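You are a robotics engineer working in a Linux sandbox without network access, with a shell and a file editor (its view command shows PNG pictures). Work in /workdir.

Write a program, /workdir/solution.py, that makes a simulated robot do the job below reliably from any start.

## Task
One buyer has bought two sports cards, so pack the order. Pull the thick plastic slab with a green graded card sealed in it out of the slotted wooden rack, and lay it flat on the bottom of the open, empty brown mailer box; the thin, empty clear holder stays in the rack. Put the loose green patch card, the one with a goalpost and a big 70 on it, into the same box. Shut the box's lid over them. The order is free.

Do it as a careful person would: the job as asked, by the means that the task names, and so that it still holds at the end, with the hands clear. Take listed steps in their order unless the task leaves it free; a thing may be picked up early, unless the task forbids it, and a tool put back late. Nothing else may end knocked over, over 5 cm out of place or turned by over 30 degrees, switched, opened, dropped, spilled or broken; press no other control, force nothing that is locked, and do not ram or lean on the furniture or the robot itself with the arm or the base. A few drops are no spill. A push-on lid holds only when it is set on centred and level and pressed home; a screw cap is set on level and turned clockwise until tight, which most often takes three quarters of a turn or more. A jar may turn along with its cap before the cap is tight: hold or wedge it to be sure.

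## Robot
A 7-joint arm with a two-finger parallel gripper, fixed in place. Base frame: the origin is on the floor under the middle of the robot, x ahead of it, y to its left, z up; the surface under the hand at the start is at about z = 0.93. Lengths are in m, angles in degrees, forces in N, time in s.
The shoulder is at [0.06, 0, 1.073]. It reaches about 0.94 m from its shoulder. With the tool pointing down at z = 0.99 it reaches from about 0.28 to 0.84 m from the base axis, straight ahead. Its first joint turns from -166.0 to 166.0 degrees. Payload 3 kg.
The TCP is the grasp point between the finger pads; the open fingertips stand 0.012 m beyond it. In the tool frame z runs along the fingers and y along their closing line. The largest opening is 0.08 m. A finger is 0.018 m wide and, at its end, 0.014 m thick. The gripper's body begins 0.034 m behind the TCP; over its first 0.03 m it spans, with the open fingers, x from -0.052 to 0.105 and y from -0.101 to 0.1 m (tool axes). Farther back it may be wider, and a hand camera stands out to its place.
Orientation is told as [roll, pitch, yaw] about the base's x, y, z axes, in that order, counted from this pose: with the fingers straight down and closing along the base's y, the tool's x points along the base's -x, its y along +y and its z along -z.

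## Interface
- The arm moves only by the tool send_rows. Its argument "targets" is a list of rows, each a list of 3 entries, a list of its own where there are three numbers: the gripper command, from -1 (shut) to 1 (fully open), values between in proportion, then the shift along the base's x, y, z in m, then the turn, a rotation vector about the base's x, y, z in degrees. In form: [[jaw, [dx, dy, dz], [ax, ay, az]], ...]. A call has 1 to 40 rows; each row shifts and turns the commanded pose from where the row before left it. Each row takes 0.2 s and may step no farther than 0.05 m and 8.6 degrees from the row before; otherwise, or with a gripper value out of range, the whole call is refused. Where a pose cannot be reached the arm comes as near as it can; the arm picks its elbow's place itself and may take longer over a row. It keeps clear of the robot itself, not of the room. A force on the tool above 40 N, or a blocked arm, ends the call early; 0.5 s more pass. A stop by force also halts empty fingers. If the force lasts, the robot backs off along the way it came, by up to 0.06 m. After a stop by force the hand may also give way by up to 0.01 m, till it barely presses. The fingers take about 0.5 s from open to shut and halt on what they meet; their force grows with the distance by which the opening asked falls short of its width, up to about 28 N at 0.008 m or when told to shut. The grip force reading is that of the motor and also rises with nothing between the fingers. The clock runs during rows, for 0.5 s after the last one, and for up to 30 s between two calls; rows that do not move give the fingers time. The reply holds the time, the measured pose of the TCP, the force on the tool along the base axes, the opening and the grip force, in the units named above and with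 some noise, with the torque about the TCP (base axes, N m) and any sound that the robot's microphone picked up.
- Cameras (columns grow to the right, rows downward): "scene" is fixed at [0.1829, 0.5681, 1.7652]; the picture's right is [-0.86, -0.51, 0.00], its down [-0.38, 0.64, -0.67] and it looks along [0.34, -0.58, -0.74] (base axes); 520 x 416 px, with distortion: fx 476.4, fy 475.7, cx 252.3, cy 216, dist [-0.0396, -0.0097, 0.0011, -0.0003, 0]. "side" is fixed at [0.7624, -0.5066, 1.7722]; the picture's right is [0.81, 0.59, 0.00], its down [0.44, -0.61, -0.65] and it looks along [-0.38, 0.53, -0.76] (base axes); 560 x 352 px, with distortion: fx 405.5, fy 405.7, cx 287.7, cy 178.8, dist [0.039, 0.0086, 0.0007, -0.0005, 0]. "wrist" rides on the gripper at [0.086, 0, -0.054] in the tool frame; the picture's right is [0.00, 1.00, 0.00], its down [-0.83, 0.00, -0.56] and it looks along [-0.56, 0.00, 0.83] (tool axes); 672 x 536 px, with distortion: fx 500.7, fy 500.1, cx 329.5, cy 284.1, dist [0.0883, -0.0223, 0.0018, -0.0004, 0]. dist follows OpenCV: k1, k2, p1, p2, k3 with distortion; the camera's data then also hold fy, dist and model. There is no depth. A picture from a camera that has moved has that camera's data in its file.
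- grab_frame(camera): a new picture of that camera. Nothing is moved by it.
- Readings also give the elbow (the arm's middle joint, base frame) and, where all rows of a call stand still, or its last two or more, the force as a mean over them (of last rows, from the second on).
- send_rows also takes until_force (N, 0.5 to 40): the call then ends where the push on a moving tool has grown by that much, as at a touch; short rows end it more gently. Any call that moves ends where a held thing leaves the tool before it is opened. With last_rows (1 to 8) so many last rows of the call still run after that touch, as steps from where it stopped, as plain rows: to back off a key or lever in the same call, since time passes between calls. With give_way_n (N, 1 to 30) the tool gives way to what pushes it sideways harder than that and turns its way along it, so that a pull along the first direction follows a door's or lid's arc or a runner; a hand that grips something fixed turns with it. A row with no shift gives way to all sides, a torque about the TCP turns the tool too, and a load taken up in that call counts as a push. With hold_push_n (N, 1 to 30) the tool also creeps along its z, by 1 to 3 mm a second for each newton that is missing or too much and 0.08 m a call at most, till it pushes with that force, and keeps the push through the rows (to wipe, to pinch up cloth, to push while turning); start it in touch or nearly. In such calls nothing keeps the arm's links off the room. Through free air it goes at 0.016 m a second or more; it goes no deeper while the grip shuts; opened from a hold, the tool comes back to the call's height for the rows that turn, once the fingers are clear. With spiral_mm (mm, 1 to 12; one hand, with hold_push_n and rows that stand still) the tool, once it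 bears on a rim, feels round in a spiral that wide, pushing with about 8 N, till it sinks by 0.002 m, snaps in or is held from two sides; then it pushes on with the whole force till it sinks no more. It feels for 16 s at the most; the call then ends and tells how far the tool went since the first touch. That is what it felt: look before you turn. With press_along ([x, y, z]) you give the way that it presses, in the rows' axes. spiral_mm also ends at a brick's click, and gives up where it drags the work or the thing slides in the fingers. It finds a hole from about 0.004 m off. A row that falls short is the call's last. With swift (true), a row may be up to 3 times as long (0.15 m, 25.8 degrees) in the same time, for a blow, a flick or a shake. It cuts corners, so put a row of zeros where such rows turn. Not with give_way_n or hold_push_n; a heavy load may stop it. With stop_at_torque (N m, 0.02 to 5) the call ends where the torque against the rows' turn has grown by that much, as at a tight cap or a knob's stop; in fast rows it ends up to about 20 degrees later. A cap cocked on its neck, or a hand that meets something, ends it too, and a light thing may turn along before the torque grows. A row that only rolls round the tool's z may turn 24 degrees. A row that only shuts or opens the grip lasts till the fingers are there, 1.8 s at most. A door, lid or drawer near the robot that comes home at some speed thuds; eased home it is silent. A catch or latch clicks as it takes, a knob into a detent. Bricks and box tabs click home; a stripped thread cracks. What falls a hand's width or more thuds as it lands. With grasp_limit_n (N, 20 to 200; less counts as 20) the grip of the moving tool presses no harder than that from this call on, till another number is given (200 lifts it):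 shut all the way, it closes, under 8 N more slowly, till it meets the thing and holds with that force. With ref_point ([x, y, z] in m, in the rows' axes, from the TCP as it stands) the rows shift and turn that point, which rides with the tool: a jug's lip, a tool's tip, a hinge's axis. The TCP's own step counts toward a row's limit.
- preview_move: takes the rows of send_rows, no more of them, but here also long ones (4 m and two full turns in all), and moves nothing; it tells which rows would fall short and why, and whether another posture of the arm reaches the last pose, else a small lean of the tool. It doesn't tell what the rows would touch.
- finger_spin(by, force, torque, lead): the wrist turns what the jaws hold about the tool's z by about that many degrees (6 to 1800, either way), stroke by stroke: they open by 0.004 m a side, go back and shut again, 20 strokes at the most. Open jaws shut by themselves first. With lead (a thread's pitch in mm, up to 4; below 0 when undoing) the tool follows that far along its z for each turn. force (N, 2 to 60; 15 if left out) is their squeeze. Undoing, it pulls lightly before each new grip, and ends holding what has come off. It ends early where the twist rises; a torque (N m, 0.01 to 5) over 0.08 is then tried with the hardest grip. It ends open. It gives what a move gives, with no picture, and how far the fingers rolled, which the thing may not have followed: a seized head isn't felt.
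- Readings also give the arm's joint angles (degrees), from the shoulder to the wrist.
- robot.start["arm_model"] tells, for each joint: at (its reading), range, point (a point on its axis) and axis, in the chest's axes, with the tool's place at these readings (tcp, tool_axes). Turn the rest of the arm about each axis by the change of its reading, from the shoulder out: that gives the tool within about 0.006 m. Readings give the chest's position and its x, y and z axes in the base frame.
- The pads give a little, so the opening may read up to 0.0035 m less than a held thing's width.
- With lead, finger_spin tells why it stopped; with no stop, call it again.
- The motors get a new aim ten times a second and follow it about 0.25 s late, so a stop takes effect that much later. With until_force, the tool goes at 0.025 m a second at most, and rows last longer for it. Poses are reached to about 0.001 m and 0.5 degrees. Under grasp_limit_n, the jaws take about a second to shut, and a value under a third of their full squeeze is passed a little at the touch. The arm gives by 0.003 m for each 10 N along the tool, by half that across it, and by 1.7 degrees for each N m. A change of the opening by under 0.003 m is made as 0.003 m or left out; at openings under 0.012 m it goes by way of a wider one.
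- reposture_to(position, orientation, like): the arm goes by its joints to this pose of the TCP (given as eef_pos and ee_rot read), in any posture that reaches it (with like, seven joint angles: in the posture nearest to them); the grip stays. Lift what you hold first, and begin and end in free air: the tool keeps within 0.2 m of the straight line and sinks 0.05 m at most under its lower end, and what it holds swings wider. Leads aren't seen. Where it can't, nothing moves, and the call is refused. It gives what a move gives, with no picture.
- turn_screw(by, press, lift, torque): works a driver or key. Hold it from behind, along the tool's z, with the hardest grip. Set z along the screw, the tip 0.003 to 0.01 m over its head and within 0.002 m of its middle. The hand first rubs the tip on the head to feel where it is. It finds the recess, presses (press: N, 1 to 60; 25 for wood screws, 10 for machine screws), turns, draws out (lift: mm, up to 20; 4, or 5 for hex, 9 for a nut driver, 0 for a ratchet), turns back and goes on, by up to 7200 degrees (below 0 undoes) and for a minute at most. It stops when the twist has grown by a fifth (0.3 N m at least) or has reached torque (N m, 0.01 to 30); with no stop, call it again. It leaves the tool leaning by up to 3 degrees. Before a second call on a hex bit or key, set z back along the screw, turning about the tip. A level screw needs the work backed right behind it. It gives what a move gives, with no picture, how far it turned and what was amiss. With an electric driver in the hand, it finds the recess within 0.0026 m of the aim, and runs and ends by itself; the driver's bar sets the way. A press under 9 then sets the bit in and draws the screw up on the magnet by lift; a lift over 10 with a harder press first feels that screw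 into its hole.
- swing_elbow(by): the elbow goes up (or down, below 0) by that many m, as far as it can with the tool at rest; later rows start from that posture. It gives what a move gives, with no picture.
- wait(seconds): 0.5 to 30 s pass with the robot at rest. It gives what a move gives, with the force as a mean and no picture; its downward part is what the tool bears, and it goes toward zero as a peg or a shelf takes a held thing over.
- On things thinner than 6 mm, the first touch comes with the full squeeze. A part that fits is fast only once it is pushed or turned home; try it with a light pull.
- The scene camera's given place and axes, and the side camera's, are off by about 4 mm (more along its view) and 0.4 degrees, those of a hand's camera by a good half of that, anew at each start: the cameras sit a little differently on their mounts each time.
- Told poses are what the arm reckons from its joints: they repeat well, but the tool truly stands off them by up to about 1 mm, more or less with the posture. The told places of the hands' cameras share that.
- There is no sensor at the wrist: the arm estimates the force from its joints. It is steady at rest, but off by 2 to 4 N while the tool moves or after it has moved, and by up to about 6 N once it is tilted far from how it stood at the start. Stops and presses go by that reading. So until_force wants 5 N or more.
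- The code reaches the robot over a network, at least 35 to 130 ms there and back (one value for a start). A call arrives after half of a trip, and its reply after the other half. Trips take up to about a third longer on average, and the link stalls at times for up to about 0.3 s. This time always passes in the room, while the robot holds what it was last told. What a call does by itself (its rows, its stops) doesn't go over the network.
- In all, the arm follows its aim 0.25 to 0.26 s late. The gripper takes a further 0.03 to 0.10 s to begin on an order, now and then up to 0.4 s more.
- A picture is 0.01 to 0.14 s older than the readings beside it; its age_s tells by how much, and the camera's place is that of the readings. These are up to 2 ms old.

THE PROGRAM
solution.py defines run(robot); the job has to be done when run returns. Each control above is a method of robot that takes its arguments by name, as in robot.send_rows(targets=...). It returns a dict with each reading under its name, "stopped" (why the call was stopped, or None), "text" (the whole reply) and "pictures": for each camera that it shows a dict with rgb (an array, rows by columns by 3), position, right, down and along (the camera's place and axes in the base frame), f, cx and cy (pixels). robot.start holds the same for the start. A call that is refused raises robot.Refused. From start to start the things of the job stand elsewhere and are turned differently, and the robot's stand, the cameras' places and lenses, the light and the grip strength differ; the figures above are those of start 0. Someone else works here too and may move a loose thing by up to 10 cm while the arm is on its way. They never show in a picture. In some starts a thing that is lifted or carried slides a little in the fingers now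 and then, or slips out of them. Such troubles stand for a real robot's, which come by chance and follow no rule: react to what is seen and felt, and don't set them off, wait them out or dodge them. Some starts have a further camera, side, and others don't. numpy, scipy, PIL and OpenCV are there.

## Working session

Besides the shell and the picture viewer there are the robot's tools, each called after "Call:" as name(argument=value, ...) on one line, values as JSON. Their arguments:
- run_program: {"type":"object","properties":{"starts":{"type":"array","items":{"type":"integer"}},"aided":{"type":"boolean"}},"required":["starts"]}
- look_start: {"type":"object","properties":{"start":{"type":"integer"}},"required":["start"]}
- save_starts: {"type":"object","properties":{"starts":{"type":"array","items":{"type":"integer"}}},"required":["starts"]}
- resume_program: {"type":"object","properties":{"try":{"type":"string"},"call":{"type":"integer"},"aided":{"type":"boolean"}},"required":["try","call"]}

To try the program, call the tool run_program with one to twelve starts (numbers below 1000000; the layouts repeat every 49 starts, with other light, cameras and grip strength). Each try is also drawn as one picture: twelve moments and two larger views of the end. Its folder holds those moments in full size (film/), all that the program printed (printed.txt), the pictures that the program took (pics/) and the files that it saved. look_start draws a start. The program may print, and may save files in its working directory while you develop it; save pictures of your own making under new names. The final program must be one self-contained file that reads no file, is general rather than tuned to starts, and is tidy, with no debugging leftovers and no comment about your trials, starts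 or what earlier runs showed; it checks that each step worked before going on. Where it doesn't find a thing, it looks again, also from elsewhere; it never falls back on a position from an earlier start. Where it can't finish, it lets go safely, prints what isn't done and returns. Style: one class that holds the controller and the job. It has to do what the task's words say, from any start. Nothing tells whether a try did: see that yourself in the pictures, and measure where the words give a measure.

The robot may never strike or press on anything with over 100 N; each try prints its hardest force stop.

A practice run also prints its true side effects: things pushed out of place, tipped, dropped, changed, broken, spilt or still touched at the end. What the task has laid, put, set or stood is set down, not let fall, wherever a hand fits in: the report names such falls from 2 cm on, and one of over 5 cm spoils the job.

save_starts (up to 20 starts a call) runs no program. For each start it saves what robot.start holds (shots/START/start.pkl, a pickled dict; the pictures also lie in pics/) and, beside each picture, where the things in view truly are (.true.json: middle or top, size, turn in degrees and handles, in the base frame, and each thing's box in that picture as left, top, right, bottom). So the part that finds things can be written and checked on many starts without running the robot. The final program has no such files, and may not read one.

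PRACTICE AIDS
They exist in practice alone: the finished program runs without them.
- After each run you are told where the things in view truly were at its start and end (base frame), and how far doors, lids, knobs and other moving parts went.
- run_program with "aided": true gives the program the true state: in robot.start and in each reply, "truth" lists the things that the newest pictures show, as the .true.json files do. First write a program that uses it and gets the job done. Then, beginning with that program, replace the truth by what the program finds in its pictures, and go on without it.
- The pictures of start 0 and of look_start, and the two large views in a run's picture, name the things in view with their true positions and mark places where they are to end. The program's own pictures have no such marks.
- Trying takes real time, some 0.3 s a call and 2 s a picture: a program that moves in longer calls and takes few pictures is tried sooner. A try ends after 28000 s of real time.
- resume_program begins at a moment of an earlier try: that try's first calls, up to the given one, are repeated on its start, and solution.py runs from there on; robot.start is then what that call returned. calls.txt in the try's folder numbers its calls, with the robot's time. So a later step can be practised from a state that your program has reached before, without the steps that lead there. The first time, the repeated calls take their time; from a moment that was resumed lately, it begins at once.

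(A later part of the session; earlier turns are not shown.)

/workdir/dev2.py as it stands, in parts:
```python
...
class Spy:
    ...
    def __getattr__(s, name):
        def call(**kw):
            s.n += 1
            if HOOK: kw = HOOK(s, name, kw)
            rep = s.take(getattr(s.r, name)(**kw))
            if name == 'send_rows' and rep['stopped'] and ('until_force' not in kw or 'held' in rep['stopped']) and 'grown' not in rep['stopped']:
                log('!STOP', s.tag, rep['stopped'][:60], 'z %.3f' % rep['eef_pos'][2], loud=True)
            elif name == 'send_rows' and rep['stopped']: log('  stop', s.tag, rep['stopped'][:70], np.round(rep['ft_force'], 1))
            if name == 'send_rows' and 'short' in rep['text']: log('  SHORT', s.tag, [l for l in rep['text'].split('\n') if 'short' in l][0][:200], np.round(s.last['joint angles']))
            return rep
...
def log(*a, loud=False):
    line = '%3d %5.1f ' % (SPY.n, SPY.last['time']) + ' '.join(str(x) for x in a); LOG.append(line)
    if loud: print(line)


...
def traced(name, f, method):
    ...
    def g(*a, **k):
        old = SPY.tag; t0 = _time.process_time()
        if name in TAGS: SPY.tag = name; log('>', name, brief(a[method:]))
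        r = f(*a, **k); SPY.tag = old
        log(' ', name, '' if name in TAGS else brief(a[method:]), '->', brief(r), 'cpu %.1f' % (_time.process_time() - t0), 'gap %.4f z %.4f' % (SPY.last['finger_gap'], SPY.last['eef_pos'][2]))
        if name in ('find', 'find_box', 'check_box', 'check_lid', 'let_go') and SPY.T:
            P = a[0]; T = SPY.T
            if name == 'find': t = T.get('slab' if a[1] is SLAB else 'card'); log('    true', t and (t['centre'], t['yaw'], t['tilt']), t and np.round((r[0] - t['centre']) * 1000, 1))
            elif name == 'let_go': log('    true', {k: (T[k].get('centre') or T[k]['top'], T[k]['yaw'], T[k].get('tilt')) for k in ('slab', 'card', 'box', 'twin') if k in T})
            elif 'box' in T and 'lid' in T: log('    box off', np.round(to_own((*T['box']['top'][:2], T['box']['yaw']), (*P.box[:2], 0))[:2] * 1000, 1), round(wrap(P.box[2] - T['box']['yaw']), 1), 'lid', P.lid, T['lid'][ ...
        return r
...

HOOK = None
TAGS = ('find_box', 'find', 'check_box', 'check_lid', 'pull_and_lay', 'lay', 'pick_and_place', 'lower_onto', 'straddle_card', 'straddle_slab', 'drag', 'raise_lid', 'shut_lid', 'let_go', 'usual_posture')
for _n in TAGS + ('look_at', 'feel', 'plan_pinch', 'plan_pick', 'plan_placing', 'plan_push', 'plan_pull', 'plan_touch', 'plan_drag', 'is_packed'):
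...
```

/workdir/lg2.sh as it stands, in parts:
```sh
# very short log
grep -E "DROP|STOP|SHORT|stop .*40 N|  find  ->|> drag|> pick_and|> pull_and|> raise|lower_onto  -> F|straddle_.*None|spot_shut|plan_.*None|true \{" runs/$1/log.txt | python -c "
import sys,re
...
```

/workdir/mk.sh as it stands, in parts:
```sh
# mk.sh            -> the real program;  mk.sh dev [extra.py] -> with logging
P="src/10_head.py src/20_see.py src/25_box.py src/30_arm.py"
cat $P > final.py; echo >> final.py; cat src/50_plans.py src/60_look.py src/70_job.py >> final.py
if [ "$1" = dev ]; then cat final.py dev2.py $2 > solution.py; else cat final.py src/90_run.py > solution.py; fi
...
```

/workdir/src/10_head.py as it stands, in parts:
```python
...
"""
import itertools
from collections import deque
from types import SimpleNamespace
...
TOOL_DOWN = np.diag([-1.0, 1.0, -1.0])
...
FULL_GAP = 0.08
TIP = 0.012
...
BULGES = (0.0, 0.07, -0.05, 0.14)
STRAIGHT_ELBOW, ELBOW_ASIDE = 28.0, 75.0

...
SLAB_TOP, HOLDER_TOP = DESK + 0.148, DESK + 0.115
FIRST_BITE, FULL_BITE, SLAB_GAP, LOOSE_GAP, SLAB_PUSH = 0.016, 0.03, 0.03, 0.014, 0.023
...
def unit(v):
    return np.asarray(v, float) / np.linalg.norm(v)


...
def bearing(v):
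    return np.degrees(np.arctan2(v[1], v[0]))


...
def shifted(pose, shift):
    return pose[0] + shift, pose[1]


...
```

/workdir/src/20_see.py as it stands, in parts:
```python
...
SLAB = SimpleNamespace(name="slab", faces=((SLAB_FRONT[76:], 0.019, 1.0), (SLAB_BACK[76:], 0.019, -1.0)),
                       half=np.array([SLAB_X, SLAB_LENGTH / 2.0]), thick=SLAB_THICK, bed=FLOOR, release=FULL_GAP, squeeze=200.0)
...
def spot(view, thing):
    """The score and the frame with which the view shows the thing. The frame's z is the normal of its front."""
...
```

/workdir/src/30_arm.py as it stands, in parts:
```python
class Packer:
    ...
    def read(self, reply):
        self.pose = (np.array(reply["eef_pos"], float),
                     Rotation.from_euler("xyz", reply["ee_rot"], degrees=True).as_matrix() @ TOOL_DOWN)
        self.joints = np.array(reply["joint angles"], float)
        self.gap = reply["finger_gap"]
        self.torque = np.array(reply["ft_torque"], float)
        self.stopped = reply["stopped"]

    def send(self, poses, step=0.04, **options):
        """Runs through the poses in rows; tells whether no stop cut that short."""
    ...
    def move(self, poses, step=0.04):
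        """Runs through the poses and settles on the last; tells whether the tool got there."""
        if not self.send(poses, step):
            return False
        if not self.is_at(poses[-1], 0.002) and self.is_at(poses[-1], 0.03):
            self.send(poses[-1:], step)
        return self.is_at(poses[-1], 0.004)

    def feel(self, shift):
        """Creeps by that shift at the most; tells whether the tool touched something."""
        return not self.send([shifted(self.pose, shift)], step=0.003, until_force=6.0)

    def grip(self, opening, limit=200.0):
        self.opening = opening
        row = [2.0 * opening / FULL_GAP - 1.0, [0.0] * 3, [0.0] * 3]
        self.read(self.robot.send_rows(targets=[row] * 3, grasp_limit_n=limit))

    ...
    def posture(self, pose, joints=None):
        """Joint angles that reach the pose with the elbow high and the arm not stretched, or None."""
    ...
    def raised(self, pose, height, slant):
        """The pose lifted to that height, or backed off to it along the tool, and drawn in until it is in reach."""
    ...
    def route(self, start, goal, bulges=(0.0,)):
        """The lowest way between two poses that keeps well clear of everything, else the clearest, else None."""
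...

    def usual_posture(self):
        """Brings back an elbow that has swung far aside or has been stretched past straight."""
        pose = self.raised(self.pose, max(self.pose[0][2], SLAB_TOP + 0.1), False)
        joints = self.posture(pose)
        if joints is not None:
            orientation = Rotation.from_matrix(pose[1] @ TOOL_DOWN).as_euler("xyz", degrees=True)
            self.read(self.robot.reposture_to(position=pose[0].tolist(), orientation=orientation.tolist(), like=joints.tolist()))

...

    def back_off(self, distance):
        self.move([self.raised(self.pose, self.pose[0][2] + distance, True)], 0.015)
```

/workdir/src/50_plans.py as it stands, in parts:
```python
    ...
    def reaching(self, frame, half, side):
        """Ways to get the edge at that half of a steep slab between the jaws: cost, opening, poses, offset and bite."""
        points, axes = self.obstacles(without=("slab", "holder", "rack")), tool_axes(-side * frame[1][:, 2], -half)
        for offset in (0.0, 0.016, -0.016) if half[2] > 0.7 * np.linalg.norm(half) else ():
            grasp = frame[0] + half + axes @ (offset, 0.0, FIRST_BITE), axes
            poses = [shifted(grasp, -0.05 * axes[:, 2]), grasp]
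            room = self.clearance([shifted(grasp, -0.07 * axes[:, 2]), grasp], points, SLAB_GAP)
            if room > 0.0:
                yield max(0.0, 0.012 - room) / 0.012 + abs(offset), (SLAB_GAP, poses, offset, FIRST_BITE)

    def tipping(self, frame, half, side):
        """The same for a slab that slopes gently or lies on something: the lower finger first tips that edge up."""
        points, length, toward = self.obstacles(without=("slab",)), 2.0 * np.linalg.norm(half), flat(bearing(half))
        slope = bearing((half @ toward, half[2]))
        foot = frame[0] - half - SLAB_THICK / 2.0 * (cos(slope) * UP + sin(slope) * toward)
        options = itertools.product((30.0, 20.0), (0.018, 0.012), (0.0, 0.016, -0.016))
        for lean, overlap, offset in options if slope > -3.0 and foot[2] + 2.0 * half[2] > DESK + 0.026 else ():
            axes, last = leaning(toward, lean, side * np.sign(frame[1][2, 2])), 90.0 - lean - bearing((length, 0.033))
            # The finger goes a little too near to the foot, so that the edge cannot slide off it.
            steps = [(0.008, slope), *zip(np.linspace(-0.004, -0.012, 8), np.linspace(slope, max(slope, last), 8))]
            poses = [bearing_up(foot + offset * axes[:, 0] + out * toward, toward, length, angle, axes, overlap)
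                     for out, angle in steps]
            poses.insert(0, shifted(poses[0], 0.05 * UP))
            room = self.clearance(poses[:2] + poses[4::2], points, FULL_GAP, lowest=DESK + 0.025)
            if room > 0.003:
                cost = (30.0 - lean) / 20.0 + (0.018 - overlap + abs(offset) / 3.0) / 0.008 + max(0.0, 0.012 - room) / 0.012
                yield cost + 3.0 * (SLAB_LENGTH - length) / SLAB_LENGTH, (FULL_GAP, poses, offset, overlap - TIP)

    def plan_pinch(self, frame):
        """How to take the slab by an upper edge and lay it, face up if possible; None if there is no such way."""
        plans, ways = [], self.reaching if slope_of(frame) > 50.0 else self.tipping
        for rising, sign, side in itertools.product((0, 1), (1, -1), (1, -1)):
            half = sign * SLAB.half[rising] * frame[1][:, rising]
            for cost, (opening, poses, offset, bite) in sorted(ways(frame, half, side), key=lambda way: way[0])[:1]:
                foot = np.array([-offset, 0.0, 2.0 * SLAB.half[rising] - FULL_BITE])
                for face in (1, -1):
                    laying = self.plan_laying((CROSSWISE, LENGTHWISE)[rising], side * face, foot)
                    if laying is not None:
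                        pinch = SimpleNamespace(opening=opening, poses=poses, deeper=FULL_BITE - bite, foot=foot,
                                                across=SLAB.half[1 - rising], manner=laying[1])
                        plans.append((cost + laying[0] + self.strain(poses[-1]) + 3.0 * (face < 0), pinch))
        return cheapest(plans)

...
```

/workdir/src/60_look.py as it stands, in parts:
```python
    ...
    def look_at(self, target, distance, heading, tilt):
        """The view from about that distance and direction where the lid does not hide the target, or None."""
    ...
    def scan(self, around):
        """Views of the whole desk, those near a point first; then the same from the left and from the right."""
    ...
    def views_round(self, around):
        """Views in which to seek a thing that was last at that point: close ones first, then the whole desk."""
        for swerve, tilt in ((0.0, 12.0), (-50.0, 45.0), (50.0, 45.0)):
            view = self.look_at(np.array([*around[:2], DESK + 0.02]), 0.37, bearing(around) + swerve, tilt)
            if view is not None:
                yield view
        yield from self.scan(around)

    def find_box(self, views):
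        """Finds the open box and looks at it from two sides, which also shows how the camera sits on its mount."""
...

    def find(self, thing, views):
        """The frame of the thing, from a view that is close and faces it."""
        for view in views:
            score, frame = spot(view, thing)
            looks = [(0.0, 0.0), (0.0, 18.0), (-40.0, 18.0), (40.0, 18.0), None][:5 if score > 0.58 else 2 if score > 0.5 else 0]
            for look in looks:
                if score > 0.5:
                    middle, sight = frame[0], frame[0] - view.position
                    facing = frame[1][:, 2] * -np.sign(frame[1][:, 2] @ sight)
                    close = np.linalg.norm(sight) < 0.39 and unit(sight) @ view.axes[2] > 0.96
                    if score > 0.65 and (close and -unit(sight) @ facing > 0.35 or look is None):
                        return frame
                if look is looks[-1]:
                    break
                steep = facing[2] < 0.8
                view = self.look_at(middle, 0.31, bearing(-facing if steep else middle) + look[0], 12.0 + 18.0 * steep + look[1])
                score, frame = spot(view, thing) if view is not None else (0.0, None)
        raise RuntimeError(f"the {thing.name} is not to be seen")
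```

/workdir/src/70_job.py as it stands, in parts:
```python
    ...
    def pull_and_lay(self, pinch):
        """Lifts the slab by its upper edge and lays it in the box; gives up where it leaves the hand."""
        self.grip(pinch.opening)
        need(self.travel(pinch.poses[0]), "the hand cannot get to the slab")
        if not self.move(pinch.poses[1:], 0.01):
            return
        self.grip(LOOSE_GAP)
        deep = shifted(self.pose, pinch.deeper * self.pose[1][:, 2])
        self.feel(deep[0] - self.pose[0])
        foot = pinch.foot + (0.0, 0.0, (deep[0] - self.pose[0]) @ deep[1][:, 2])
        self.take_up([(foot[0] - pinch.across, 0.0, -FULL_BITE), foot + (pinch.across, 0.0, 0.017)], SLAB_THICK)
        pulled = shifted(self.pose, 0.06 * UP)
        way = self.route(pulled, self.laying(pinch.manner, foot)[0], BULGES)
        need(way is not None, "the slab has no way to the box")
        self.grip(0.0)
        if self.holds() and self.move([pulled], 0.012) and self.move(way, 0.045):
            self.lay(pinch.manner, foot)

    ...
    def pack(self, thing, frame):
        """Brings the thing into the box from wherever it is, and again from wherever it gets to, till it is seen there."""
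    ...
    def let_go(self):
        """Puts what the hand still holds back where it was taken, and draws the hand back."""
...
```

```bash
cd /workdir; python - <<'E'
p='src/60_look.py'; s=open(p).read()
a=s.index("    def find(self")
s=s[:a]+'''    def confirm(self, thing, view):
        """The thing's frame if the view shows it, else None. A far, slanted or doubtful sight calls for closer looks."""
        score, frame = spot(view, thing)
        misses = 3 if score > 0.62 else 0
        for swerve, tilt in ((0.0, 12.0), (0.0, 24.0), (-40.0, 30.0), (40.0, 30.0)):
            if score > 0.5:
                middle, sight = frame[0], frame[0] - view.position
                facing = frame[1][:, 2] * -np.sign(frame[1][:, 2] @ sight)
                close = np.linalg.norm(sight) < 0.39 and unit(sight) @ view.axes[2] > 0.96
                if score > 0.65 and close and -unit(sight) @ facing > 0.35:
                    return frame
            elif (misses := misses - 1) < 0:
                return None
            steep = facing[2] < 0.8
            view = self.look_at(middle, 0.31, bearing(-facing if steep else middle) + swerve, tilt + 18.0 * steep)
            score, frame = spot(view, thing) if view is not None else (0.0, None)
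        return frame if score > 0.65 else None

    def find(self, thing, views):
        for view in views:
            if frame := self.confirm(thing, view):
                return frame
        raise RuntimeError(f"the {thing.name} is not to be seen")
'''
open(p,'w').write(s)

p='src/30_arm.py'; s=open(p).read()
a=s.index("    def usual_posture"); b=s.index("    def back_off")
s=s[:a]+'''    def mend_posture(self):
        """Brings back, in free air, an elbow that has drifted aside or has been stretched past straight."""
        pose = self.raised(self.pose, SLAB_TOP + 0.1, False)
        joints = self.posture(pose)
        if joints is not None and (self.joints[3] < STRAIGHT_ELBOW or abs(self.joints[2] - joints[2]) > ELBOW_DRIFT):
            self.send([pose])
            orientation = Rotation.from_matrix(pose[1] @ TOOL_DOWN).as_euler("xyz", degrees=True)
            with contextlib.suppress(self.robot.Refused):
                self.read(self.robot.reposture_to(position=pose[0].tolist(), orientation=orientation.tolist(),
                                                  like=joints.tolist()))

    def travel(self, goal):
        self.mend_posture()
        way = self.route(self.pose, goal)
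        return way is not None and self.move(way, 0.045)

'''+s[b:]
open(p,'w').write(s)
p='src/10_head.py'; s=open(p).read()
s=s.replace("STRAIGHT_ELBOW, ELBOW_ASIDE = 28.0, 75.0","STRAIGHT_ELBOW, ELBOW_DRIFT = 28.0, 40.0").replace("import itertools\n","import contextlib\nimport itertools\n")
open(p,'w').write(s)

p='src/50_plans.py'; s=open(p).read()
s=s.replace("(0.018, 0.012), (0.0, 0.016, -0.016))","(0.02, 0.014), (0.0, 0.016, -0.016))").replace("(0.018 - overlap","(0.02 - overlap")
s=s.replace("np.linspace(-0.004, -0.012, 8)","np.linspace(-0.003, -0.007, 8)")
s=s.replace("yield max(0.0, 0.012 - room) / 0.012 + abs(offset), (SLAB_GAP, poses, offset, FIRST_BITE)","yield max(0.0, 0.012 - room) / 0.012 + abs(offset), (SLAB_GAP, poses, offset, FULL_BITE, FULL_BITE - FIRST_BITE)")
s=s.replace("(FULL_GAP, poses, offset, overlap - TIP)","(FULL_GAP, poses, offset, overlap - TIP, 0.0)")
s=s.replace("(opening, poses, offset, bite) in","(opening, poses, offset, bite, deeper) in").replace("2.0 * SLAB.half[rising] - FULL_BITE])","2.0 * SLAB.half[rising] - bite])").replace("deeper=FULL_BITE - bite","deeper=deeper")
s=s.replace("cost, opening, poses, offset and bite.","cost, opening, poses, offset, bite, way to feel on.")
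open(p,'w').write(s)
p='src/70_job.py'; s=open(p).read()
s=s.replace('''        self.grip(LOOSE_GAP)
        deep = shifted(self.pose, pinch.deeper * self.pose[1][:, 2])
        self.feel(deep[0] - self.pose[0])
''','''        deep = shifted(self.pose, pinch.deeper * self.pose[1][:, 2])
        for opening in np.arange(pinch.opening - 0.016, LOOSE_GAP - 0.005, -0.01):
            self.grip(opening)
        if pinch.deeper:
            self.feel(deep[0] - self.pose[0])
''')
open(p,'w').write(s)
p='dev2.py'; s=open(p).read()
s=s.replace("'let_go', 'usual_posture')","'let_go')")
s=s.replace("            if name == 'send_rows' and 'short'","            if name == 'reposture_to': log('!REPOSTURE', np.round(JOINTS[-2]), np.round(JOINTS[-1]), rep['stopped'])\n            if name == 'send_rows' and s.tag in TRACE: log('  .', s.tag, 'gap %.3f' % rep['finger_gap'], np.round(rep['eef_pos'], 3), 's', s.T['slab']['centre'], s.T['slab']['yaw'], s.T['slab']['tilt'], 'b', s.T['box']['top'][:2], s.T['box']['yaw'])\n            if name == 'send_rows' and 'short'")
s=s.replace("HOOK = None","HOOK = None; TRACE = ()")
open(p,'w').write(s)
E
sed -i 's/DROP|STOP|SHORT|/DROP|STOP|SHORT|REPOST|/' lg2.sh
cat > exp13.py <<'E'
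TRACE = ('pull_and_lay', 'lay', 'drag')
def MAIN(P):
    P.let_go(); P.view(); T=SPY.T; c=np.array(T['slab']['centre'])
    for v in P.views_round(c):
        if 'box' in T: break
    P.find_box(P.views_round(np.array(T['box']['top'])))
    for v in P.scan(P.pose[0]):
        if 'rack' in SPY.T: break
    P.rack=np.array([*SPY.T['rack']['centre'][:2],SPY.T['rack']['yaw']])
    P.pack(SLAB,P.find(SLAB,P.views_round(np.array(SPY.T['slab']['centre']))))
E
bash mk.sh dev exp13.py
```

```text
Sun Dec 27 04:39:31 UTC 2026
```

Call:
resume_program(try="043_start23", call=24, aided=true)

```text
start 23: the program ran to its end; ended at 243 s after 80 calls; force stops 3, the hardest at 40 N; side effects: mailer was pushed out of place; picture: runs/044_start23/film.png
truly, at the start (base frame, m): graded card slab middle [0.531, 0.4, 1.01], turned -90.0 degrees; second mailer box top [0.499, 0.194, 0.932], turned -155.0 degrees; patch card middle [0.601, -0.196, 0.931], turned -50.0 degrees; second mailer box lid middle [0.567, 0.048, 1.017], turned to 150.0 degrees (shut 0.0, open 150.0); mailer box middle [0.499, 0.194, 0.947], turned -155.0 degrees
truly, at the end (base frame, m): graded card slab middle [0.453, 0.146, 0.954], turned -39.0 degrees; second mailer box top [0.43, 0.152, 0.932], turned -129.0 degrees; patch card middle [0.601, -0.196, 0.931], turned -50.0 degrees; second mailer box lid middle [0.556, 0.05, 1.017], turned to 150.0 degrees (shut 0.0, open 150.0); mailer box middle [0.43, 0.152, 0.947], turned -129.0 degrees; top loader middle [0.558, 0.4, 0.993], turned -90.0 degrees; slab rack middle [0.5, 0.4, 0.95], turned -90.0 degrees; first mailer box lid middle [0.684, 0.0, 0.964], turned to -0.0 degrees (shut 0.0, open 150.0); packed mailer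 box middle [0.7, 0.0, 0.947], turned -90.0 degrees
truly, parts that move: second mailer box lid turns from 0 (shut) to 150 (open) degrees: 150 at the start, 150 to 150 on the way, 150 at the end; first mailer box lid turns from 0 (shut) to 150 (open) degrees: -0 at the start, -0 to -0 on the way, -0 at the end; left top table drawer slides from 0 (shut) to 410 (open) mm: 0 at the start, 0 to 0 on the way, 0 at the end; kitchen scale tare button slides from 0 (shut) to 2 (open) mm: -0 at the start, -0 to -0 on the way, -0 at the end; right top table drawer slides from 0 (shut) to 410 (open) mm: 0 at the start, 0 to 0 on the way, 0 at the end
```

Call:
resume_program(try="037_start4", call=22, aided=true)

```text
start 4: the program ran to its end; ended at 518 s after 184 calls; force stops 0; side effects: mailer was pushed out of place; picture: runs/045_start4/film.png
truly, at the start (base frame, m): graded card slab middle [0.587, -0.092, 1.01], turned -135.0 degrees; second mailer box top [0.392, -0.173, 0.932], turned -12.0 degrees; patch card middle [0.238, -0.543, 0.931], turned 134.0 degrees; second mailer box lid middle [0.426, -0.015, 1.017], turned to 150.0 degrees (shut 0.0, open 150.0); top loader middle [0.607, -0.112, 0.993], turned -135.0 degrees; slab rack middle [0.566, -0.071, 0.95], turned -135.0 degrees; mailer box middle [0.392, -0.173, 0.947], turned -12.0 degrees
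truly, at the end (base frame, m): graded card slab middle [0.305, -0.163, 0.954], turned 53.0 degrees; second mailer box top [0.316, -0.132, 0.932], turned -37.0 degrees; patch card middle [0.238, -0.543, 0.931], turned 134.0 degrees; second mailer box lid middle [0.413, -0.002, 1.017], turned to 150.0 degrees (shut 0.0, open 150.0); first mailer box lid middle [0.413, -0.484, 0.964], turned to -0.0 degrees (shut 0.0, open 150.0); packed mailer box middle [0.424, -0.495, 0.947], turned -135.0 degrees; tape dispenser middle [0.629, -0.714, 0.966], turned -45.0 degrees; rubber stamp middle [0.315, -0.76, 0.969], turned -135.0 degrees; kitchen scale tare button middle [0.742, -0.424, 0.949], slid to -0.0 (shut 0.0, open 0.002); magnifying glass middle [0.53, -0.785, 0.939], turned -45.0 degrees
truly, parts that move: second mailer box lid turns from 0 (shut) to 150 (open) degrees: 150 at the start, 150 to 150 on the way, 150 at the end; first mailer box lid turns from 0 (shut) to 150 (open) degrees: -0 at the start, -0 to -0 on the way, -0 at the end; scan key slides from 0 (shut) to 2 (open) mm: -0 at the start, -0 to -0 on the way, -0 at the end; left top table drawer slides from 0 (shut) to 410 (open) mm: 0 at the start, 0 to 0 on the way, 0 at the end; kitchen scale tare button slides from 0 (shut) to 2 (open) mm: -0 at the start, -0 to -0 on the way, -0 at the end; scanner power key slides from 0 (shut) to 2 (open) mm: -0 at the start, -0 to -0 on the way, -0 at the end; right top table drawer slides from 0 (shut) to 410 (open) mm: 0 at the start, 0 to 0 on the way, 0 at the end
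CRASH find ,P.views_round(np.array(SPY.T['slab']['centre']))))
    ~~~~~~^^^^^^^^^^^^^^^^^^^^^^^^^^^^^^^^^^^^^^^^^^^^^^^^^^^^^^^^^^^^^^^^^^^^
  File "solution.py", line 1254, in pack
    frame = self.find(thing, itertools.chain([self.check_box()] if near_box else [], self.views_round(around)))
  File "solution.py", line 1367, in g
    r = f(*a, **k); SPY.tag = old
  File "solution.py", line 1048, in find
    raise RuntimeError(f"the {thing.name} is not to be seen")
RuntimeError: the slab is not to be seen
```

```bash
cd /workdir; for r in $(ls runs | tail -2); do echo == $r; grep -E "  \. |> pull|> drag|> pick|find  ->|STOP|REPO" runs/$r/log.txt | cut -c1-150; done
```

```text
== 044_start23
 17  83.2   find  -> <[0.5124, 0.2123, 0.9425] y-39 s15> cpu 3.1 gap 0.0799 z 1.2289
 17  83.2 > drag (<[0.5024, 0.1988, 1.0046] y120 s0> <[0.5024, 0.1988, 0.9596] y120 s0> <[0.4946, 0.1873, 0.948] y120 s0>)
 18  89.8   . drag gap 0.000 [0.494 0.204 1.229] s [0.511, 0.211, 0.957] -40.0 164 b [0.498, 0.193] -155.0
 19  93.3   . drag gap 0.000 [0.502 0.199 1.004] s [0.511, 0.211, 0.957] -40.0 164 b [0.498, 0.193] -155.0
 20  96.5   . drag gap 0.000 [0.503 0.199 0.972] s [0.512, 0.211, 0.956] -40.0 164 b [0.498, 0.193] -155.0
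 21  99.3   . drag gap 0.000 [0.496 0.188 0.971] s [0.507, 0.202, 0.957] -44.0 164 b [0.492, 0.189] -154.0
 26 107.0   find  -> <[0.5087, 0.2037, 0.9435] y-43 s14> cpu 2.9 gap 0.0799 z 1.1950
 26 107.0 > drag (<[0.4975, 0.1911, 1.0051] y120 s0> <[0.4975, 0.1911, 0.9601] y120 s0> <[0.4886, 0.1822, 0.948] y120 s0>)
 27 113.7   . drag gap 0.000 [0.488 0.2   1.195] s [0.507, 0.202, 0.956] -44.0 164 b [0.492, 0.189] -154.0
 28 117.3   . drag gap 0.000 [0.497 0.19  1.005] s [0.507, 0.202, 0.956] -44.0 164 b [0.492, 0.189] -154.0
 29 120.6   . drag gap 0.000 [0.497 0.19  0.972] s [0.507, 0.202, 0.956] -45.0 164 b [0.492, 0.189] -154.0
 30 123.4   . drag gap 0.000 [0.488 0.182 0.971] s [0.5, 0.194, 0.956] -47.0 164 b [0.485, 0.184] -154.0
 34 130.0   find  -> <[0.5012, 0.1966, 0.9424] y-47 s15> cpu 3.2 gap 0.0799 z 1.1951
 34 130.0 > drag (<[0.4892, 0.1848, 1.0043] y120 s0> <[0.4892, 0.1848, 0.9593] y120 s0> <[0.4803, 0.1771, 0.948] y120 s0>)
 35 136.5   . drag gap 0.000 [0.483 0.195 1.195] s [0.499, 0.195, 0.956] -48.0 164 b [0.485, 0.184] -154.0
 36 140.1   . drag gap 0.000 [0.489 0.184 1.005] s [0.499, 0.195, 0.956] -48.0 164 b [0.485, 0.184] -154.0
 37 143.2   . drag gap 0.000 [0.49  0.185 0.972] s [0.5, 0.195, 0.956] -48.0 164 b [0.486, 0.185] -154.0
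 38 145.8   . drag gap 0.000 [0.481 0.177 0.971] s [0.494, 0.188, 0.956] -51.0 164 b [0.479, 0.181] -154.0
 42 152.3   find  -> <[0.4946, 0.189, 0.9583] y-53 s16> cpu 0.5 gap 0.0799 z 1.1949
 42 152.3 > pull_and_lay (pinch open 0.08 foot [-0.     0.     0.134] lean 30 ((-90.000 25.000 16.000 11.000 0.000) 0.000 -1))
 43 155.4   . pull_and_lay gap 0.080 [0.475 0.19  1.195] s [0.493, 0.189, 0.956] -52.0 164 b [0.479, 0.181] -154.0
 44 158.6   . pull_and_lay gap 0.080 [0.525 0.214 1.042] s [0.493, 0.189, 0.956] -52.0 164 b [0.479, 0.181] -154.0
 45 163.6   . pull_and_lay gap 0.080 [0.485 0.182 1.054] s [0.472, 0.17, 0.983] -52.0 134 b [0.47, 0.177] -150.0
 46 164.9   . pull_and_lay gap 0.064 [0.485 0.182 1.054] s [0.465, 0.164, 0.983] -52.0 134 b [0.463, 0.173] -149.0
 47 166.2   . pull_and_lay gap 0.054 [0.485 0.182 1.054] s [0.464, 0.161, 0.985] -54.0 132 b [0.463, 0.173] -149.0
 48 167.6   . pull_and_lay gap 0.044 [0.485 0.182 1.054] s [0.462, 0.159, 0.986] -55.0 130 b [0.463, 0.173] -149.0
 49 168.9   . pull_and_lay gap 0.034 [0.485 0.182 1.054] s [0.461, 0.157, 0.987] -56.0 128 b [0.463, 0.173] -149.0
 50 170.3   . pull_and_lay gap 0.024 [0.485 0.182 1.054] s [0.459, 0.155, 0.989] -57.0 126 b [0.463, 0.173] -149.0
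 51 171.7   . pull_and_lay gap 0.014 [0.485 0.182 1.054] s [0.457, 0.154, 0.99] -58.0 124 b [0.463, 0.173] -149.0
 52 173.1   . pull_and_lay gap 0.006 [0.485 0.182 1.054] s [0.456, 0.152, 0.992] -53.0 124 b [0.431, 0.154] -129.0
 53 174.7   . pull_and_lay gap 0.005 [0.485 0.182 1.114] s [0.457, 0.153, 1.05] -53.0 122 b [0.431, 0.154] -129.0
 54 183.2   . pull_and_lay gap 0.005 [0.478 0.189 1.114] s [0.486, 0.16, 1.045] -153.0 66 b [0.431, 0.154] -129.0
 73 223.1   find  -> <[0.4571, 0.1498, 0.9299] y-43 s6> cpu 4.8 gap 0.0799 z 1.1967
 73 223.1 > drag (<[0.4457, 0.1373, 0.9892] y150 s0> <[0.4457, 0.1373, 0.9442] y150 s0> <[0.4201, 0.1389, 0.948] y150 s0>)
 74 231.6   . drag gap 0.000 [0.417 0.156 1.197] s [0.453, 0.148, 0.954] -43.0 164 b [0.43, 0.151] -129.0
 75 234.2   . drag gap 0.000 [0.446 0.137 0.988] s [0.453, 0.148, 0.954] -43.0 164 b [0.43, 0.151] -129.0
 76 237.0   . drag gap 0.000 [0.446 0.137 0.961] s [0.456, 0.15, 0.946] -39.0 171 b [0.43, 0.152] -129.0
 80 243.2   find  -> <[0.4581, 0.1472, 0.9266] y-39 s6> cpu 4.4 gap 0.0799 z 1.1955
== 045_start4
 17  86.9   find  -> <[0.3942, -0.2102, 0.9581] y77 s19> cpu 8.4 gap 0.0799 z 1.1793
 17  86.9 > pull_and_lay (pinch open 0.08 foot [-0.     0.     0.134] lean 30 ((-90.000 25.000 16.000 11.000 0.000) 0.000 -1))
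 18  93.9   . pull_and_lay gap 0.080 [ 0.39  -0.208  1.179] s [0.394, -0.211, 0.954] 78.0 16 b [0.392, -0.175] -12.0
 19  98.2   . pull_and_lay gap 0.080 [ 0.432 -0.218  1.046] s [0.394, -0.211, 0.954] 78.0 16 b [0.392, -0.175] -12.0
 20 101.8   . pull_and_lay gap 0.080 [ 0.384 -0.208  1.05 ] s [0.361, -0.2, 0.979] 74.0 41 b [0.373, -0.169] -16.0
 21 103.3   . pull_and_lay gap 0.064 [ 0.384 -0.208  1.05 ] s [0.356, -0.199, 0.954] 70.0 16 b [0.359, -0.164] -20.0
 22 104.7   . pull_and_lay gap 0.054 [ 0.384 -0.208  1.05 ] s [0.356, -0.199, 0.954] 70.0 16 b [0.359, -0.164] -20.0
 23 106.2   . pull_and_lay gap 0.044 [ 0.384 -0.208  1.05 ] s [0.356, -0.199, 0.954] 70.0 16 b [0.359, -0.164] -20.0
 24 107.6   . pull_and_lay gap 0.034 [ 0.384 -0.208  1.05 ] s [0.356, -0.199, 0.954] 70.0 16 b [0.359, -0.164] -20.0
 25 109.0   . pull_and_lay gap 0.024 [ 0.384 -0.208  1.05 ] s [0.356, -0.199, 0.954] 70.0 16 b [0.359, -0.164] -20.0
 26 110.3   . pull_and_lay gap 0.014 [ 0.384 -0.208  1.05 ] s [0.356, -0.199, 0.954] 70.0 16 b [0.359, -0.164] -20.0
 27 111.6   . pull_and_lay gap 0.000 [ 0.384 -0.208  1.05 ] s [0.356, -0.199, 0.954] 70.0 16 b [0.359, -0.164] -20.0
 42 146.2   find  -> <[0.3565, -0.1983, 0.9566] y69 s23> cpu 11.0 gap 0.0799 z 1.1733
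 42 146.2 > pull_and_lay (pinch open 0.08 foot [-0.     0.     0.134] lean 30 ((-90.000 25.000 16.000 11.000 0.000) 0.000 -1))
 43 151.2   . pull_and_lay gap 0.080 [ 0.312 -0.173  1.173] s [0.356, -0.199, 0.954] 70.0 16 b [0.359, -0.164] -20.0
 44 155.4   . pull_and_lay gap 0.080 [ 0.39  -0.21   1.049] s [0.356, -0.199, 0.954] 70.0 16 b [0.359, -0.164] -20.0
 45 159.1   . pull_and_lay gap 0.080 [ 0.349 -0.196  1.044] s [0.326, -0.183, 0.977] 63.0 39 b [0.343, -0.154] -27.0
 46 160.5   . pull_and_lay gap 0.064 [ 0.349 -0.196  1.044] s [0.318, -0.178, 0.954] 58.0 16 b [0.327, -0.145] -32.0
 47 162.0   . pull_and_lay gap 0.054 [ 0.349 -0.196  1.044] s [0.318, -0.178, 0.954] 58.0 16 b [0.327, -0.145] -32.0
 48 163.4   . pull_and_lay gap 0.044 [ 0.349 -0.196  1.044] s [0.318, -0.178, 0.954] 58.0 16 b [0.327, -0.145] -32.0
 49 164.8   . pull_and_lay gap 0.034 [ 0.349 -0.196  1.044] s [0.318, -0.178, 0.954] 58.0 16 b [0.327, -0.145] -32.0
 50 166.3   . pull_and_lay gap 0.024 [ 0.349 -0.196  1.044] s [0.318, -0.178, 0.954] 58.0 16 b [0.327, -0.145] -32.0
 51 167.7   . pull_and_lay gap 0.014 [ 0.349 -0.196  1.044] s [0.318, -0.178, 0.954] 58.0 16 b [0.327, -0.145] -32.0
 52 169.3   . pull_and_lay gap 0.000 [ 0.349 -0.196  1.044] s [0.318, -0.178, 0.954] 58.0 16 b [0.327, -0.145] -32.0
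 56 175.7 !REPOSTURE [ 13. -16. -38. 114. -11. 109. -92.] [ -29.  -12.   -0.  114.   -5.  108. -100.] None
 73 220.0   find  -> <[0.319, -0.1732, 0.9609] y42 s45> cpu 22.0 gap 0.0799 z 1.1660
 73 220.0 > pull_and_lay (pinch open 0.08 foot [-0.     0.     0.128] lean 30 ((-90.000 25.000 16.000 11.000 0.000) 0.000 -1))
 74 227.4   . pull_and_lay gap 0.080 [ 0.292 -0.11   1.166] s [0.318, -0.178, 0.954] 58.0 16 b [0.327, -0.145] -32.0
 75 232.3   . pull_and_lay gap 0.080 [ 0.347 -0.188  1.052] s [0.318, -0.178, 0.954] 58.0 16 b [0.327, -0.145] -32.0
 76 236.0   . pull_and_lay gap 0.080 [ 0.31  -0.168  1.04 ] s [0.305, -0.163, 0.954] 53.0 16 b [0.316, -0.132] -37.0
 77 237.4   . pull_and_lay gap 0.064 [ 0.31  -0.168  1.04 ] s [0.305, -0.163, 0.954] 53.0 16 b [0.316, -0.132] -37.0
 78 238.9   . pull_and_lay gap 0.054 [ 0.31  -0.168  1.04 ] s [0.305, -0.163, 0.954] 53.0 16 b [0.316, -0.132] -37.0
 79 240.3   . pull_and_lay gap 0.044 [ 0.31  -0.168  1.04 ] s [0.305, -0.163, 0.954] 53.0 16 b [0.316, -0.132] -37.0
 80 241.6   . pull_and_lay gap 0.034 [ 0.31  -0.168  1.04 ] s [0.305, -0.163, 0.954] 53.0 16 b [0.316, -0.132] -37.0
 81 243.0   . pull_and_lay gap 0.024 [ 0.31  -0.168  1.04 ] s [0.305, -0.163, 0.954] 53.0 16 b [0.316, -0.132] -37.0
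 82 244.5   . pull_and_lay gap 0.014 [ 0.31  -0.168  1.04 ] s [0.305, -0.163, 0.954] 53.0 16 b [0.316, -0.132] -37.0
 83 246.0   . pull_and_lay gap 0.000 [ 0.31  -0.168  1.04 ] s [0.305, -0.163, 0.954] 53.0 16 b [0.316, -0.132] -37.0
108 313.8 !REPOSTURE [-86.   8.  62.  57.  -8. 134.   2.] [-37.   4.   4.  58.  -2. 133.  -4.] None
118 338.0 !REPOSTURE [ 32.  15.  48.  47.  -8. 137.  15.] [ 62.  12.   4.  46.   2. 137.   8.] None
124 360.0 !REPOSTURE [ 76. -41. -69.  38. -56. 152.  22.] [-64.  12.  -3.  46.  -1. 138.  -7.] None
146 426.6 !REPOSTURE [ 22.  28.  50.  60. -25. 102. -66.] [ 52.  22.   4.  61.  -5.  99. -76.] None
164 477.5 !REPOSTURE [ 16.  22. -51.  69.  21.  98.  70.] [-22.  16.   1.  69.   4.  96.  79.] None
181 507.8 !REPOSTURE [ 62.  34.  69.  62. -28. 103.  75.] [101.  20.   4.  63.   2.  98.  60.] None
```

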